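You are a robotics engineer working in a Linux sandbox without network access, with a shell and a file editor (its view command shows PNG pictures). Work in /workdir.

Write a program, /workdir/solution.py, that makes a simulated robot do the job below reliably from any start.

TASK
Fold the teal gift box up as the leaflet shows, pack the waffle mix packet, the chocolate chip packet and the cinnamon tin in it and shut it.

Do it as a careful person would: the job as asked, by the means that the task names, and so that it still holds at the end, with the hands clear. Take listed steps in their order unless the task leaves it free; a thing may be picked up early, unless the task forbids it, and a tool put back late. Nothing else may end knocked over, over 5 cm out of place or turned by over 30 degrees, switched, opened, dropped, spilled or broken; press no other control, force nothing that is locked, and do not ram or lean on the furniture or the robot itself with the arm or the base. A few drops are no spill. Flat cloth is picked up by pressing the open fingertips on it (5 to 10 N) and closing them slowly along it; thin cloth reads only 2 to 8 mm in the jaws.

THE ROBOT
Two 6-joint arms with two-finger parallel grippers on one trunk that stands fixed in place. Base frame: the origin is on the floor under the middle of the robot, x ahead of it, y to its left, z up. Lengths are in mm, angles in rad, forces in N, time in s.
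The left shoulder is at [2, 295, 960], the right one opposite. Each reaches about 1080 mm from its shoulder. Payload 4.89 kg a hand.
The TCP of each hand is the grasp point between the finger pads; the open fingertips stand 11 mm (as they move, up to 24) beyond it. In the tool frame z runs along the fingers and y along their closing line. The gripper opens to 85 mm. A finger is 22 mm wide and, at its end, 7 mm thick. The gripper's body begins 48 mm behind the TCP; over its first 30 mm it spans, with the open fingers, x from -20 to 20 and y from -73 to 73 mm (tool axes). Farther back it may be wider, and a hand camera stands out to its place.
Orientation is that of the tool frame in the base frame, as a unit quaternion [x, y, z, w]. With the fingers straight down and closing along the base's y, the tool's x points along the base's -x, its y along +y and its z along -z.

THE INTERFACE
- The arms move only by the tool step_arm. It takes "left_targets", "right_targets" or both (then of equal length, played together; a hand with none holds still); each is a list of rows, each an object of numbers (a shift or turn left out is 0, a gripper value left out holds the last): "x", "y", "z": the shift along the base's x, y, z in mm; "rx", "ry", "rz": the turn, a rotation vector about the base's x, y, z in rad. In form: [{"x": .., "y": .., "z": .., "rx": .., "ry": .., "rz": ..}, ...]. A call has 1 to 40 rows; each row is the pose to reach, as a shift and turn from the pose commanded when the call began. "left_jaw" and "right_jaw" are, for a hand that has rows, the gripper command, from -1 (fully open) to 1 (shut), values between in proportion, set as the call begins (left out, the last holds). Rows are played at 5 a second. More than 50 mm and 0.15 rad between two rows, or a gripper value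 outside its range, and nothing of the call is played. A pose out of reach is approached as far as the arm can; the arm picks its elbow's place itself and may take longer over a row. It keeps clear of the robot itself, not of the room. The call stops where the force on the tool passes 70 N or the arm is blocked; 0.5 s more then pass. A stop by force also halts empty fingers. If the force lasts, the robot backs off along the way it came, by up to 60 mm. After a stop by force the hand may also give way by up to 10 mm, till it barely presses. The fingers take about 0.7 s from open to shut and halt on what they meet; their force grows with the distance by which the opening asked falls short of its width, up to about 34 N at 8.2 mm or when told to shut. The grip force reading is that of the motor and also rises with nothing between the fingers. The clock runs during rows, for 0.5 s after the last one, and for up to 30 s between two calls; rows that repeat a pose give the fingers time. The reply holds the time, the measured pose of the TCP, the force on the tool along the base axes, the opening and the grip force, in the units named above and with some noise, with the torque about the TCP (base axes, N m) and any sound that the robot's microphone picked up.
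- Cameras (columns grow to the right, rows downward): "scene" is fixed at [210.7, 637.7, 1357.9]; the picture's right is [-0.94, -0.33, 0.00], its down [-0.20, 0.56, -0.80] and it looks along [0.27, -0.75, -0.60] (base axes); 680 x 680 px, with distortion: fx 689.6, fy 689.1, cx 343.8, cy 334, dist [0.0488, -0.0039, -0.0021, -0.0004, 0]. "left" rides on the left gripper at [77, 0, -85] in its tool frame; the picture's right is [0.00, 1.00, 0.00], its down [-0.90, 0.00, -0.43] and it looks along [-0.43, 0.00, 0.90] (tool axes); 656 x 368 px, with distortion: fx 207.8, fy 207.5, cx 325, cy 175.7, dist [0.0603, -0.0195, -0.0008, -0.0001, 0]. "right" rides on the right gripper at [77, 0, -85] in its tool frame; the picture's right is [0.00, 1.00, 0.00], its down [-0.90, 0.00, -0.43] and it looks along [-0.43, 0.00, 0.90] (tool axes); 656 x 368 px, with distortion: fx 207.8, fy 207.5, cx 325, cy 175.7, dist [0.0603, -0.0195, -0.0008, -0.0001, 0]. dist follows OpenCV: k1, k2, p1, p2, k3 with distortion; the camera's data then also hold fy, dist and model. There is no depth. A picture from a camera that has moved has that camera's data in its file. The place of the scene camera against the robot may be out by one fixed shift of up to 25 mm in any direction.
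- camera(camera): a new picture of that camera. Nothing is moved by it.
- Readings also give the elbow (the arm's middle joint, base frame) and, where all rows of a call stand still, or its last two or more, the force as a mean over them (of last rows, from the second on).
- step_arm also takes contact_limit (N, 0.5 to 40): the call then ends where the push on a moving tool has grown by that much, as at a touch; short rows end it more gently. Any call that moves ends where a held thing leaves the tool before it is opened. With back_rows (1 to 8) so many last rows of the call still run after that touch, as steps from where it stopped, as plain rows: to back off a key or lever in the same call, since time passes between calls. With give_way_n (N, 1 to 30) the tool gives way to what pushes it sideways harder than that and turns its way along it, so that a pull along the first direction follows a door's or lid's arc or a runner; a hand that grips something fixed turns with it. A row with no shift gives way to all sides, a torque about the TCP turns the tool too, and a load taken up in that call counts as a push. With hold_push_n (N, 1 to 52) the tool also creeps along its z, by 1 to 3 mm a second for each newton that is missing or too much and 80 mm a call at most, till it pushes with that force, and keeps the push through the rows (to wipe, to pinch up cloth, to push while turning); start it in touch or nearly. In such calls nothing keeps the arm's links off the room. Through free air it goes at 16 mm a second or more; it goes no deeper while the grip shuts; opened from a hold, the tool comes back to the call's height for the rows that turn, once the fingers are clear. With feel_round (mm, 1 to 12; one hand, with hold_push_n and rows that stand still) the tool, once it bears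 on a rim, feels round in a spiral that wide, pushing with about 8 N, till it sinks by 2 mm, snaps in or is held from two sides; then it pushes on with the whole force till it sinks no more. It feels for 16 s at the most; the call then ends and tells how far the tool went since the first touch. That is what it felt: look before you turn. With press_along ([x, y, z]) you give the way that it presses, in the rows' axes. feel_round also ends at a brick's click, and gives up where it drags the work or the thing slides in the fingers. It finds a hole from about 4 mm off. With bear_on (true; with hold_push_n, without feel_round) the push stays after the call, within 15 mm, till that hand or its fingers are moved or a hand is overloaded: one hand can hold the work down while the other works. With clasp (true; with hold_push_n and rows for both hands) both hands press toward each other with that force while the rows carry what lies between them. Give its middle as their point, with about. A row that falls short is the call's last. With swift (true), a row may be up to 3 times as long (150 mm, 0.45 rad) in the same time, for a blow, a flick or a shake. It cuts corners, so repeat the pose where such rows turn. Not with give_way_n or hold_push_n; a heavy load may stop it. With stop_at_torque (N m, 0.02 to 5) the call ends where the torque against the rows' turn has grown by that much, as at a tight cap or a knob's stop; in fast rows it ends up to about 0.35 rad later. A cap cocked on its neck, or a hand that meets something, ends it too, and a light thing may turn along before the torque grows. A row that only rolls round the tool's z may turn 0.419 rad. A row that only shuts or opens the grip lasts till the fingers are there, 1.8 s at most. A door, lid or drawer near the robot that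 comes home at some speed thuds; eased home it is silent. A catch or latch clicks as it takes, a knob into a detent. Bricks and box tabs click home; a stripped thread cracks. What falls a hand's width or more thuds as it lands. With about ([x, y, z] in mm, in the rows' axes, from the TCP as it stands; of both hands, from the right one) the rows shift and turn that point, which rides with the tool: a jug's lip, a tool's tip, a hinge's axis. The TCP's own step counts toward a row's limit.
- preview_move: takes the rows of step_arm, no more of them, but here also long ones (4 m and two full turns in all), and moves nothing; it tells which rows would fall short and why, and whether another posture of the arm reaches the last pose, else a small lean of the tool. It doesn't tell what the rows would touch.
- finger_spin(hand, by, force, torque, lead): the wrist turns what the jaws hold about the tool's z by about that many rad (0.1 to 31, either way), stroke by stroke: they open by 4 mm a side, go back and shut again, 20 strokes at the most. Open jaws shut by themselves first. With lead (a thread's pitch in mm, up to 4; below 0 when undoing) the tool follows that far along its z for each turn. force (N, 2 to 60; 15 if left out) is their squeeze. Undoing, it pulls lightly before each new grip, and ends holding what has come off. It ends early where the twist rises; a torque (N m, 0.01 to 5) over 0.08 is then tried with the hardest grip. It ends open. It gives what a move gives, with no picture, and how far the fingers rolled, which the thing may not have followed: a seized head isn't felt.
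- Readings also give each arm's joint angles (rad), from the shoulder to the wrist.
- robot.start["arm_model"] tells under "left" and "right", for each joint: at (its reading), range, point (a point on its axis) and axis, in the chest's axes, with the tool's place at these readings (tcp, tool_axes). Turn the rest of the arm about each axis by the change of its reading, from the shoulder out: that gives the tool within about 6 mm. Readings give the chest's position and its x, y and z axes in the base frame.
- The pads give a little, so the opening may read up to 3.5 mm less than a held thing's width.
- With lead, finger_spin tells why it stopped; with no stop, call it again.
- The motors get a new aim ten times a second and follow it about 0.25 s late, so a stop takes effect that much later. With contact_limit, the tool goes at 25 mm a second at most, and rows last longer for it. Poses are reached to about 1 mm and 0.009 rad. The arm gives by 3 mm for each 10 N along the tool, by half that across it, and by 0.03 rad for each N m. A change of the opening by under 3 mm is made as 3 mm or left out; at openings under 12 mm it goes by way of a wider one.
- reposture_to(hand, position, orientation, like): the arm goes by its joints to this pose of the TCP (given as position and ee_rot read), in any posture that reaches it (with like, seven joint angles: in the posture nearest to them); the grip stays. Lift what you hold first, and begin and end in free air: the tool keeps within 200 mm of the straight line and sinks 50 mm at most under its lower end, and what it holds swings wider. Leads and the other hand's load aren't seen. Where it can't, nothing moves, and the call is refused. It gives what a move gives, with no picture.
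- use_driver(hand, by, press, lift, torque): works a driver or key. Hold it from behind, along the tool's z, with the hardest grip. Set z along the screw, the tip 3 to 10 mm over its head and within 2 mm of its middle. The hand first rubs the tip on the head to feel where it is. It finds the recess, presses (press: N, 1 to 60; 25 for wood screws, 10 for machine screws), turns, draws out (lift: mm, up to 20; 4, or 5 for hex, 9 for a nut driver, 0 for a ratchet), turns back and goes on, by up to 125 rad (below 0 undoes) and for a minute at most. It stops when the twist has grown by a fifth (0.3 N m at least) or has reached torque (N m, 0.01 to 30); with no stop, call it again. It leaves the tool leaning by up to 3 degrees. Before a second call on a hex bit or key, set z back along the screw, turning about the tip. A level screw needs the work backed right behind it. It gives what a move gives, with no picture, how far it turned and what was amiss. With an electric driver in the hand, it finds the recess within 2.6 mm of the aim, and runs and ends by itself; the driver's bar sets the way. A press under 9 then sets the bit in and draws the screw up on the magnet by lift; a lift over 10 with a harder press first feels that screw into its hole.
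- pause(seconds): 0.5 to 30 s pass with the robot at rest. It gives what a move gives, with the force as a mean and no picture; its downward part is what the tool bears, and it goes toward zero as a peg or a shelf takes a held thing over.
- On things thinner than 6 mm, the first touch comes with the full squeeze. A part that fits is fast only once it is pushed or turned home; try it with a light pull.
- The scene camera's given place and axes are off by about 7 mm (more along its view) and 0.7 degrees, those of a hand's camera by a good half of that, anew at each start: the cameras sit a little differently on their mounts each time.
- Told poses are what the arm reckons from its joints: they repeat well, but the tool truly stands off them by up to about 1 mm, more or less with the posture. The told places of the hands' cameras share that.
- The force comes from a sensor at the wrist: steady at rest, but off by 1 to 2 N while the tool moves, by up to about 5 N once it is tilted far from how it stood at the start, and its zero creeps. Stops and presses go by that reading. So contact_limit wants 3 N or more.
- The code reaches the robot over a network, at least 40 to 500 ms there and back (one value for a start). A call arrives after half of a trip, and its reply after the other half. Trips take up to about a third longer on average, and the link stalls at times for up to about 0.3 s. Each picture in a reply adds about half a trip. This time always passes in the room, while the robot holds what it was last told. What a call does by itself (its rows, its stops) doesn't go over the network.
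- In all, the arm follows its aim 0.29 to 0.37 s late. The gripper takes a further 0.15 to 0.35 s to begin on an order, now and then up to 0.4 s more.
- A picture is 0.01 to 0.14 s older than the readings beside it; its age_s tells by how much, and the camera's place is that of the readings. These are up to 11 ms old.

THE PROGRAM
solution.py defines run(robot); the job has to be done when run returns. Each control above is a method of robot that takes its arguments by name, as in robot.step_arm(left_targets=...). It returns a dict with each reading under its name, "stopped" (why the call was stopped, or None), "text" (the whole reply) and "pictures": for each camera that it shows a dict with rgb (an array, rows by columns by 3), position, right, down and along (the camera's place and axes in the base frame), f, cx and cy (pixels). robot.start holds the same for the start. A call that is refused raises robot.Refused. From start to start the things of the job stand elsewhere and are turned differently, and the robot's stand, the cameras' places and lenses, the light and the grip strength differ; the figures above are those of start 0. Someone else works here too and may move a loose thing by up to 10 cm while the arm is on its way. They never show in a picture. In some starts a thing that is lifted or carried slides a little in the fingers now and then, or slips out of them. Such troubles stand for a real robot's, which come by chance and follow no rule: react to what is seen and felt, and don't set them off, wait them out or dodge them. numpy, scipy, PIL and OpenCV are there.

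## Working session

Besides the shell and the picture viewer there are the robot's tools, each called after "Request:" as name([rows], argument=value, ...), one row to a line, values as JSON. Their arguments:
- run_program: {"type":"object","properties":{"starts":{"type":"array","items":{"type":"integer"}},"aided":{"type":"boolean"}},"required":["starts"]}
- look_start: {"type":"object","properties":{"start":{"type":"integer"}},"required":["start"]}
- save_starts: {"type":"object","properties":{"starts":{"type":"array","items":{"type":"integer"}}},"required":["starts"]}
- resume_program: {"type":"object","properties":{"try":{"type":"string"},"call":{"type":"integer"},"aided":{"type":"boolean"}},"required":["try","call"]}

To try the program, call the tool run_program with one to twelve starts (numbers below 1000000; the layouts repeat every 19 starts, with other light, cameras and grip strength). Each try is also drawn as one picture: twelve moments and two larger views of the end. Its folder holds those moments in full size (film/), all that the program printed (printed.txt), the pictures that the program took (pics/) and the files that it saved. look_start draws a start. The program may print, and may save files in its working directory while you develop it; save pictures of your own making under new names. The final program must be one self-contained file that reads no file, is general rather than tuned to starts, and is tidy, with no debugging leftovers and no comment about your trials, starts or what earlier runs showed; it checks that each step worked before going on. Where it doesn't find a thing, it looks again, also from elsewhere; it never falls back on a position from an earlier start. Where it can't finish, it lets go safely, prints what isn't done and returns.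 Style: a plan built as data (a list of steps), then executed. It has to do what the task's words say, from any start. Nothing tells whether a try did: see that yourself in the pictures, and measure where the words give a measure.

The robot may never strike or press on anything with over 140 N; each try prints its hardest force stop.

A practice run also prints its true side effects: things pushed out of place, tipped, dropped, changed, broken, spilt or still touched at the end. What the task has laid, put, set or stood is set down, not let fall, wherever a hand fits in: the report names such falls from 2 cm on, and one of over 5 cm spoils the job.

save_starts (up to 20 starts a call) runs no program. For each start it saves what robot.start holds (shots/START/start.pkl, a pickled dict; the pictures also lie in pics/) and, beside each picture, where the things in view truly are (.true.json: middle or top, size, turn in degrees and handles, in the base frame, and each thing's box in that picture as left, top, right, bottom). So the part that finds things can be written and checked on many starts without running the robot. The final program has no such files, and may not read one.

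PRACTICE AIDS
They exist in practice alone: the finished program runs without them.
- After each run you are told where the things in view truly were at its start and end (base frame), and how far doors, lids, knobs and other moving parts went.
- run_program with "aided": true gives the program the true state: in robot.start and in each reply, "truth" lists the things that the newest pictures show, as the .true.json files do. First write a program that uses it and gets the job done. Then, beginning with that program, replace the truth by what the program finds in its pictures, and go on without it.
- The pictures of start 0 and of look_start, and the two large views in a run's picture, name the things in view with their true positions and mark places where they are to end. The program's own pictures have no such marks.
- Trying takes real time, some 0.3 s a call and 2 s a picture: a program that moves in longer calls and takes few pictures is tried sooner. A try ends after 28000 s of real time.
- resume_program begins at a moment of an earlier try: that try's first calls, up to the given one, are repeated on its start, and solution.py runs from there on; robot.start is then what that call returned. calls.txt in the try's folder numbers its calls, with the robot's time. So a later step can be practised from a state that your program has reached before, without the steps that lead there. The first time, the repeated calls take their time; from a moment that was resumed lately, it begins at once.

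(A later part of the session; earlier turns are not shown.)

View /workdir/start0/pics/000_scene.png

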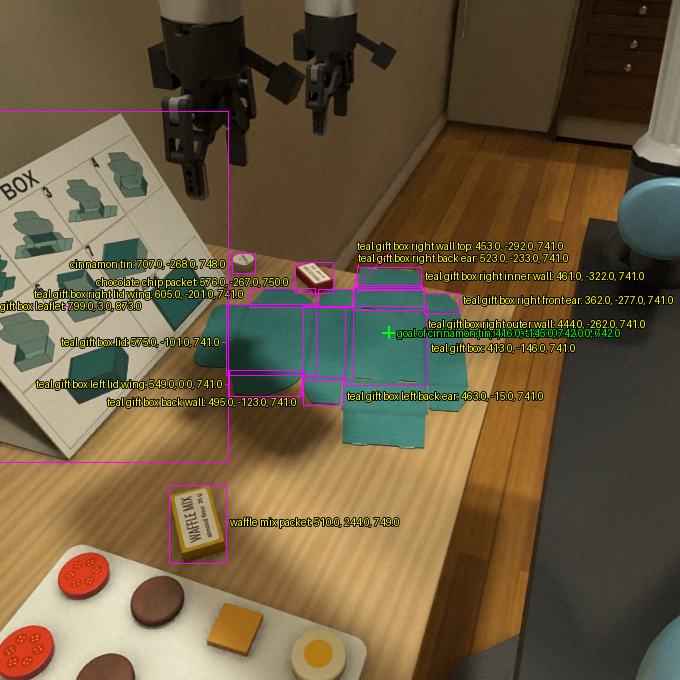

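```bash
cd /workdir; for r in 022 023 024 025 026 027 035 036 037; do echo "#### $r"; awk '/^def run\(/{f=1} f' runs/${r}_start8/solution.py | cut -c1-220; done; echo; cut -c1-190 runs/024_start8/printed.txt | head -40
```

```text
#### 022
def run(robot):
    x=X(robot); x.o=A(407,39,740); x.B=Rz(5); chk=mkchk(x); h='right'; V=-50
    x.shift(h,-15,-20,90)
    back(x,chk)
    x.jaw(h,-1); chk('free')
#### 023
def run(robot):
    x=X(robot); x.o=A(407,38,740); x.B=Rz(5); chk=mkchk(x); h='right'
    x.shift(h,0,0,90); x.go(h,x.tip(50,-230,220,ori(0,-20,90)))
    ear(x,-1,1,79,chk); ear(x,-1,-1,78,chk)
    grip_front(x,-1); unhold(x,'left'); chk('grip')
    ear(x,1,1,79,chk); ear(x,1,-1,90,chk)
    side(x,1,chk)
    x.jaw('left',opn(40)); chk('free')
#### 024
def run(robot):
    x=X(robot); x.o=A(407,38,740); x.B=Rz(5); chk=mkchk(x); h='right'
    x.shift(h,0,0,90); x.go(h,x.tip(50,-230,220,ori(0,-20,90)))
    unhold(x,'left'); grip_front(x,1,b=84)
    ear(x,-1,1,78,chk); ear(x,-1,-1,84,chk)
    ungrip(x,'left'); x.shift('left',0,120,0); grip_front(x,-1,b=84); chk('grip')
    ear(x,1,-1,84,chk); ear(x,1,1,76,chk)
    x.go('right',wallpose(x,-1,90))
    side(x,1,chk)
    x.jaw('left',opn(40)); chk('free')
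#### 025
def run(robot):
    x=X(robot); x.o=A(408.5,39,740); x.B=Rz(5); chk=mkchk(x); h='left'
    R=ori(35,35,-90)
    x.go(h,x.tip(40,200,110,ori(0,25,-90)),x.tip(130,190,70,R),x.tip(110,72,50,R)); x.go(h,x.tip(66,72,50,R),step=8); chk('tap')
    x.go(h,x.tip(110,72,50,R),x.tip(130,190,70,R),x.tip(40,230,110,ori(0,25,-90))); chk('tapped')
    side(x,1,chk)
    x.jaw('left',opn(40)); chk('free')
#### 026
def run(robot):
    x=X(robot); x.o=A(408.5,39,740); x.B=Rz(5); chk=mkchk(x); h='left'
    side(x,1,chk)
    x.jaw('left',opn(40)); chk('free')
    x.shift('left',0,0,90); unhold(x,'right',50); chk('all free')
#### 027
def run(robot):
    x=X(robot); x.o=A(408.5,39,740); x.B=Rz(5); chk=mkchk(x); h='left'
    side(x,1,chk)
    x.jaw('left',opn(40)); chk('free')
    x.shift('left',0,0,90); unhold(x,'right',50); chk('all free')
#### 035
def run(robot):
    x=X(robot); x.o=A(409,38,740); x.B=Rz(5); chk=mkchk(x); h='left'
    x.cmd['right']=x.pose('right')
    def a(t):
        got={}
        for c in ('left','right'): x.cam(c); got.update(x.fresh)
        print(t,[got.get(n,{}).get('now') for n in('front wall','back wall','left outer wall','left wall top','left inner wall')],x.Fl('left'),x.tiploc('left'),x.last['left_finger_gap'],x.last['left_gripper_force'])
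    x.jaw(h,opn(13))
    R=ori(-43,0)
    x.go(h,x.tip(10,89,22,ori(-15)),x.tip(28,89,26,R)); a('lean')
    x.jaw(h,opn(5)); a('light')
    x.shift('right',0,0,12); x.shift('right',-15,0,15); a('ease')
    for k in range(11):
        o=x.shift(h,0,0,-3,step=1.5); a('   down')
        if x.Fl(h)[2]>42 or o['stopped'] or x.tiploc(h)[2]<10.5: break
    x.jaw(h,opn(45)); a('open'); x.sync(h); x.shift(h,-30,0,80); a('free')
#### 036
def run(robot):
    x=X(robot); x.o=A(409,38,740); x.B=Rz(4.5); chk=mkchk(x)
    x.go('right',x.tip(-40,-100,150,ori(0,0,90)),x.tip(-20,-220,170,ori(0,-20,0)))
    x.go('left',x.tip(0,89,60,ori(-20)),x.tip(-10,88.6,20,ori(0))); x.jaw('left',1); chk('held')
    carry(x,'left',(490,0),0); chk('moved')
    side(x,-1,chk,first=False); chk('done')
#### 037
def run(robot):
    x=X(robot); x.o=A(495,-1,740); x.B=Rz(1); chk=mkchk(x)
    x.jaw('left',opn(40)); x.shift('left',0,0,70); x.shift('left',-20,130,40)
    x.shift('right',0,0,70); x.shift('right',-30,0,150)
    top_grip(x,-1,chk); wing(x,1,chk)
    x.sync('right'); x.jaw('right',opn(50)); x.shift('right',0,0,100); x.shift('right',0,-170,0)
    x.shift('left',0,0,110)
    d=top_grip(x,1,chk,l0=-2); wing(x,-1,chk)
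    hold_top(x,-1); tuck(x,1,chk,d); shut(x,1,chk)
    unhold(x,'right',60); chk('end')

  resync right 1 [-0.8 -0.1 -4.4]
  resync right 2 [1.4 0.7 0.5]
  resync left 4 [-1.8  0.3  0.3]
[10] ear over: [1.1 0.9 1. ] 5.0 0 bw=71 fw=84 lfe=-4 l=-1 rbe=158 rfe=-4 | F [-0.1  0.3  0.6] [ 0.  -0.8  1.1]
[13] ear free: [0. 0. 1.] 5.0 0 bw=69 fw=84 lbe=-1 lfe=-4 rfe=-4 | F [-0.6 -0.   0.8] [1.2 0.5 1. ]
  resync right 14 [-1.7 -0.4 -1.1]
[17] ear over: [0. 0. 1.] 5.0 0 bw=69 fw=84 lbe=-1 lfe=-4 rbe=85 rfe=164 | F [-0.8 -0.2  0.4] [ 0.9 -0.1  0.6]
[20] ear free: [ 1.  -0.1  1. ] 5.0 0 bw=69 fw=84 lbe=-1 lfe=-4 rbe=85 rfe=88 | F [-0.4  0.   0.4] [0.1 0.3 0.3]
[29] grip: [1.1 0.9 1. ] 5.0 0 bw=68 fw=84 lfe=-4 rbe=85 rfe=88 | F [-0.3  0.5  0.7] [0.  0.  0.2]
[33] ear over: [1.1 0.9 1. ] 5.0 0 bw=68 fw=84 lbe=-1 lfe=165 rbe=85 rfe=88 | F [ 0.3  1.5 -0.7] [-0.4 -0.2  0.5]
[36] ear free: [1.1 0.9 1. ] 5.0 0 bw=68 fw=84 lfe=88 llw=1 rbe=85 rfe=88 | F [-0.6  1.4 -0.9] [0.2 0.3 0.3]
[40] ear over: [1.1 0.9 1. ] 5.0 0 bw=70 fw=84 lbe=160 lfe=120 llw=1 l=-1 rbe=85 rfe=88 | F [-0.4  2.2  3.1] [ 0.1 -0.4  0. ]
  # 41 left hand out of reach, approached as far as the arm can: row 11 (row 11: the arm would meet the robot's body; short by 20.0 mm and 0.0 rad)
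  resync left 41 [ 20.5 -34.  -46.5]
[43] ear free: [1.1 0.9 1. ] 5.0 0 fw=84 lbe=86 lfe=88 llw=1 rbe=85 rfe=88 | F [-0.1  2.   1.5] [ 0.8  0.  -0.3]
  resync right 44 [ 1.5 -0.1  0.7]
[49] under: [ 1.9 -1.2 18. ] 5.0 11 bw=69 fw=90 lbe=86 lfe=88 rbe=84 rfe=88 row=10 | F [0.  2.7 0.6] [ 0.6 -0.1  0.2]
[53] up: [ 2.  -0.2  1. ] 5.0 0 bw=69 fw=90 lbe=88 lfe=89 liw=4 llw=1 low=86 lwt=4 rbe=84 rfe=88 row=1 | F [-0.2  3.1  0.4] [ 0.1 -0.8  0. ]
[56] gap 25: [ 2.  -0.2  1. ] 5.0 0 bw=69 fw=90 lbe=93 liw=13 llw=1 low=90 lwt=25 rbe=84 rfe=88 row=1 | F [-0.3  4.7  0.9] [-0.2 -2.3  0. ]
[59] gap 50: [ 2.  -0.2  1. ] 5.0 0 bw=69 fw=90 lbe=96 liw=13 llw=1 low=90 lwt=44 rbe=84 rfe=88 row=1 | F [-0.2  3.5  1.6] [ 0.2 -1.6  0. ]
[62] gap 50: [ 2.  -0.2  1. ] 5.0 0 bw=69 fw=90 lbe=96 liw=48 llw=1 low=90 lwt=41 rbe=84 rfe=88 row=1 | F [-0.8  2.6  1.7] [ 0.5 -0.7 -0.1]
[65] gap 42: [ 2.  -0.2  1. ] 5.0 0 bw=69 fw=90 lbe=91 lfe=91 liw=101 llw=1 low=90 lwt=17 rbe=84 rfe=88 row=1 | F [-1.9  0.7 10.6] [ 0.3 -0.2 -0.6]
[68] gap 26: [2.1 0.8 1. ] 5.0 0 bw=69 fw=90 lbe=90 lfe=99 liw=111 llw=1 low=91 lwt=20 rbe=84 rfe=88 row=1 | F [ -4.  -11.3  29.6] [ 1.   0.8 -0.7]
[71] gap 12: [2.1 0.8 1. ] 5.0 0 bw=70 fw=90 lbe=90 lfe=90 liw=120 llw=1 low=90 lwt=46 rbe=84 rfe=88 row=1 | F [-1.1 -1.6 11.4] [ 1.8  5.1 -0.8]
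[75] pinch: [1.1 0.9 1. ] 5.0 0 bw=71 fw=90 lfe=90 liw=129 llw=1 low=90 lwt=48 rbe=84 rfe=88 row=1 | F [-0.6  0.3  4.6] [-0.3 -0.2  0.3]
[79] free: [2.3 2.8 1. ] 5.0 0 bw=71 fw=90 lfe=90 liw=113 llw=1 low=90 lwt=30 rbe=84 rfe=88 row=1 | F [-1.9 -6.5  9.8] [ 1.3  5.2 -1.7]
```

```bash
cd /workdir; sed -E 's/(bw|fw|lbe|lfe|liw|low|lwt|rbe|rfe|riw|row|rwt)=[-0-9]+ ?//g' runs/037_start8/printed.txt | cut -c1-150; sed -E 's/(lbe|lfe|liw|low|lwt|rbe|rfe|llw|rlw)=[-0-9]+ ?//g' runs/036_start8/printed.txt | cut -c1-170
```

```text
d 90.5152201914311 [ 58.8 -44.2 149.6] [-0.  -0.7 15. ]
[13] top: [ 2. -0.  3.] 1.0 2 l=3 tf=-1 | F [-0.6  0.4  0. ] [-0.  -0.7 15. ]
[17] w 90: [ 2. -0.  2.] 1.0 1 llw=88 l=2 tf=-1 | F [0.4 3.4 1. ] [ 0.8  1.2 13.2]
[20] w 165: [ 3.  -0.1  2. ] 1.0 1 llw=156 l=3 tf=-1 | F [-1.   3.   1.8] [ 0.9  1.5 12.9]
[23] w 172: [3.  0.9 2. ] 1.0 1 llw=164 l=2 tf=-1 | F [-0.4  1.9  2.1] [ 1.4  0.6 13.9]
[26] w 178: [3.  0.9 2. ] 1.0 1 llw=170 l=2 tf=-1 | F [-0.7  2.1  1.9] [ 1.1  1.1 13.2]
[29] w 183: [4.  0.9 2. ] 0.0 1 llw=172 l=3 tf=-1 | F [-2.4  2.3  1.3] [ 2.3  1.2 13.8]
[32] w 188: [5.  0.9 3. ] 0.0 2 llw=172 l=4 tf=-1 | F [-4.1  3.8  1. ] [ 4.4  0.1 13.5]
[35] w free: [3.  0.9 1. ] 1.0 0 llw=102 l=1 tf=-1 | F [-0.6  2.3  0.1] [ 0.6  2.4 14.3]
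  resync right 37 [-0.7 -0.7 -3.6]
d 90.115076159312 [ 58.5  44.2 149.2] [-0.2 -0.5 14.9]
[47] top: [ 1. -0.  3.] 1.0 2 llw=102 l=2 | F [-0.2 -0.5 14.9] [ 0.3 -0.4 -0.2]
[51] w 90: [1. 1. 2.] 1.0 1 llw=102 l=2 rlw=87 | F [-0.1  1.  14.4] [ 1.2 -0.3  1.9]
[54] w 165: [ 2. -0.  3.] 1.0 2 llw=102 l=2 rlw=155 | F [ 1.1 -1.7 13.1] [ 0.2 -0.6  1.1]
[57] w 172: [ 2. -0.  3.] 1.0 2 llw=102 l=2 rlw=162 | F [ 1.1 -1.4 12.9] [-0.  -0.2  0.7]
[60] w 178: [ 2. -0.  2.] 1.0 1 llw=102 l=2 rlw=169 | F [ 0.5 -1.6 13.2] [0.1 0.1 0.8]
[63] w 183: [ 3.  -0.1  3. ] 2.0 2 llw=102 l=2 rlw=172 | F [ 1.6 -0.5 13.8] [-0.8 -0.3  1.4]
[66] w 188: [ 3.  -0.1  4. ] 2.0 3 llw=102 l=4 rlw=172 tf=-1 | F [ 3.2  1.2 12.9] [-2.4 -2.8  0.4]
[69] w free: [ 2. -0.  1.] 1.0 0 llw=102 rlw=101 | F [-0.6  1.7 13.6] [1.2 0.8 1.6]
top [-15.6 -95.5  57.9]
  resync left 74 [-0.8  1.4 -2.7]
[79] twist: [ 4.  -0.1  2. ] 1.0 0 llw=102 l=-8 rlw=101 tf=52 | F [0.3 2.5 5.9] [ 0.4  0.2 14.9]
[83] twist: [ 5.  -0.1  1. ] 0.0 0 llw=102 l=-25 rlw=101 tf=109 | F [ 5.4  1.2 12.1] [ 0.8 -0.  14.8]
[89] tuck free: [ 6.  -1.1  1. ] 0.0 0 llw=102 l=-3 rlw=101 tf=54 | F [1.3 0.1 2.9] [ 1.2  0.1 13.9]
[92] behind: [ 6.  -1.1  1. ] 0.0 0 llw=102 l=-3 rlw=101 tf=54 | F [ 0.3  0.3 -1.9] [ 0.4 -0.2 14.3]
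[95] l 25: [ 6.  -1.1  1. ] 0.0 0 llw=102 l=24 rlw=101 tf=54 | F [ 1.9 -0.  -2. ] [ 1.1  0.2 13.9]
[99] l 54: [ 6.  -1.1  1. ] 0.0 0 llw=102 l=52 rlw=101 tf=54 | F [ 1.5 -0.3 -1.3] [ 0.6  0.1 14.2]
[102] slid: [1. 2. 1.] 3.0 0 llw=101 l=50 rlw=101 tf=54 | F [ 1.8  0.1 -2. ] [-0.2  0.3 14.3]
[107] tau 80: [1. 2. 1.] 3.0 0 llw=101 l=50 rlw=101 tf=83 | F [-0.8  0.6  1.2] [-0.5 -0.2 14.8]
[111] tau 109: [1. 2. 1.] 3.0 0 llw=101 l=52 rlw=101 tf=109 | F [-2.5  0.3  2.4] [-0.7 -0.1 15. ]
[115] in: [1. 2. 1.] 3.0 0 llw=101 l=65 rlw=101 tf=111 | F [-1.2  0.9  1.9] [-0.1 -0.3 14.6]
[118] opened: [-11.9   3.2   1. ] 11.0 0 llw=101 l=66 rlw=101 tf=104 | F [-0.1  0.  -0.4] [-0.7 -0.3 15.3]
[121] down: [-11.9   3.2   1. ] 11.0 0 llw=101 l=83 rlw=101 tf=96 | F [0.2 0.8 1.4] [-0.8 -0.4 15.5]
[125] pressed: [-11.9   3.2   1. ] 11.0 0 llw=101 l=91 rlw=101 tf=89 | F [-0.7  1.3  3.1] [-0.3 -0.4 15. ]
[129] free: [-11.9   3.2   1. ] 11.0 0 llw=101 l=91 rlw=101 tf=89 | F [-0.3  0.5 -0.3] [-0.5 -0.4 15.1]
  resync right 130 [-1.5 -0.9 -1.6]
[133] end: [-11.9   3.2   1. ] 11.0 0 llw=101 l=91 rlw=101 tf=89 | F [-0.4  0.1 -0.1] [0.5 0.7 0.8]
[6] held: [-0.1 -1.   1. ] 4.0 0 bw=87 fw=87 l=-4 | F [-0.2  0.2  0. ] [0.2 0.5 0.6]
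[10] moved: [1. 0. 1.] 0.0 0 bw=87 fw=87 l=-4 | F [-0.8  0.3 -0.1] [-0.1  0.1  0.6]
[17] up: [0. 0. 1.] 0.0 0 fw=87 riw=4 row=84 rwt=5 | F [ 0.   0.7 -0.1] [ 1.  -0.2  1.5]
[20] gap 22: [0. 0. 2.] 0.0 1 fw=87 riw=12 row=90 rwt=18 | F [ 0.   2.8 -0.3] [ 1.3 -2.1  2.3]
[23] gap 48: [0. 0. 1.] 0.0 0 fw=87 riw=13 row=90 rwt=42 | F [-0.2  1.5 -0.5] [ 0.9 -0.5  2.8]
[26] gap 50: [1. 0. 1.] 0.0 0 riw=12 row=90 rwt=73 | F [ 0.1  0.6 -0.1] [1.  0.  2.3]
[29] gap 42: [ 1. -1.  1.] 0.0 0 riw=19 row=90 rwt=101 | F [ 0.4 -0.5 -0.8] [0.5 0.9 1.8]
[32] gap 26: [ 1. -1.  1.] 0.0 0 riw=51 row=90 rwt=102 | F [ 0.4 -0.8 -0.8] [-0.6  1.2  1.2]
[35] gap 13: [ 0. -2.  1.] 0.0 0 riw=67 row=89 rwt=98 | F [ 0.3 -6.4 -1.4] [1.4 5.7 5.6]
  # 36 stopped in row 4 (right hand): the held thing left the tool; the commanded pose is now the measured one
[ 26.8 -88.6  26.9] [-2.6 -1.2  0.3]
  # 41 heard: click, click
clicks 2 2 [ 27.4 -88.8  25.7] [-1.6  0.2  5. ]
[44] home: [ 6. -1.  1.] 2.0 0 fw=88 riw=92 row=90 rwt=88 | F [ 2.4  0.7 -0.9] [-1.6  0.2  5. ]
[50] done: [ 5. -2.  1.] 1.0 0 fw=89 riw=92 row=90 rwt=88 | F [ 0.3  0.4 -0.1] [0.6 0.  0. ]
```

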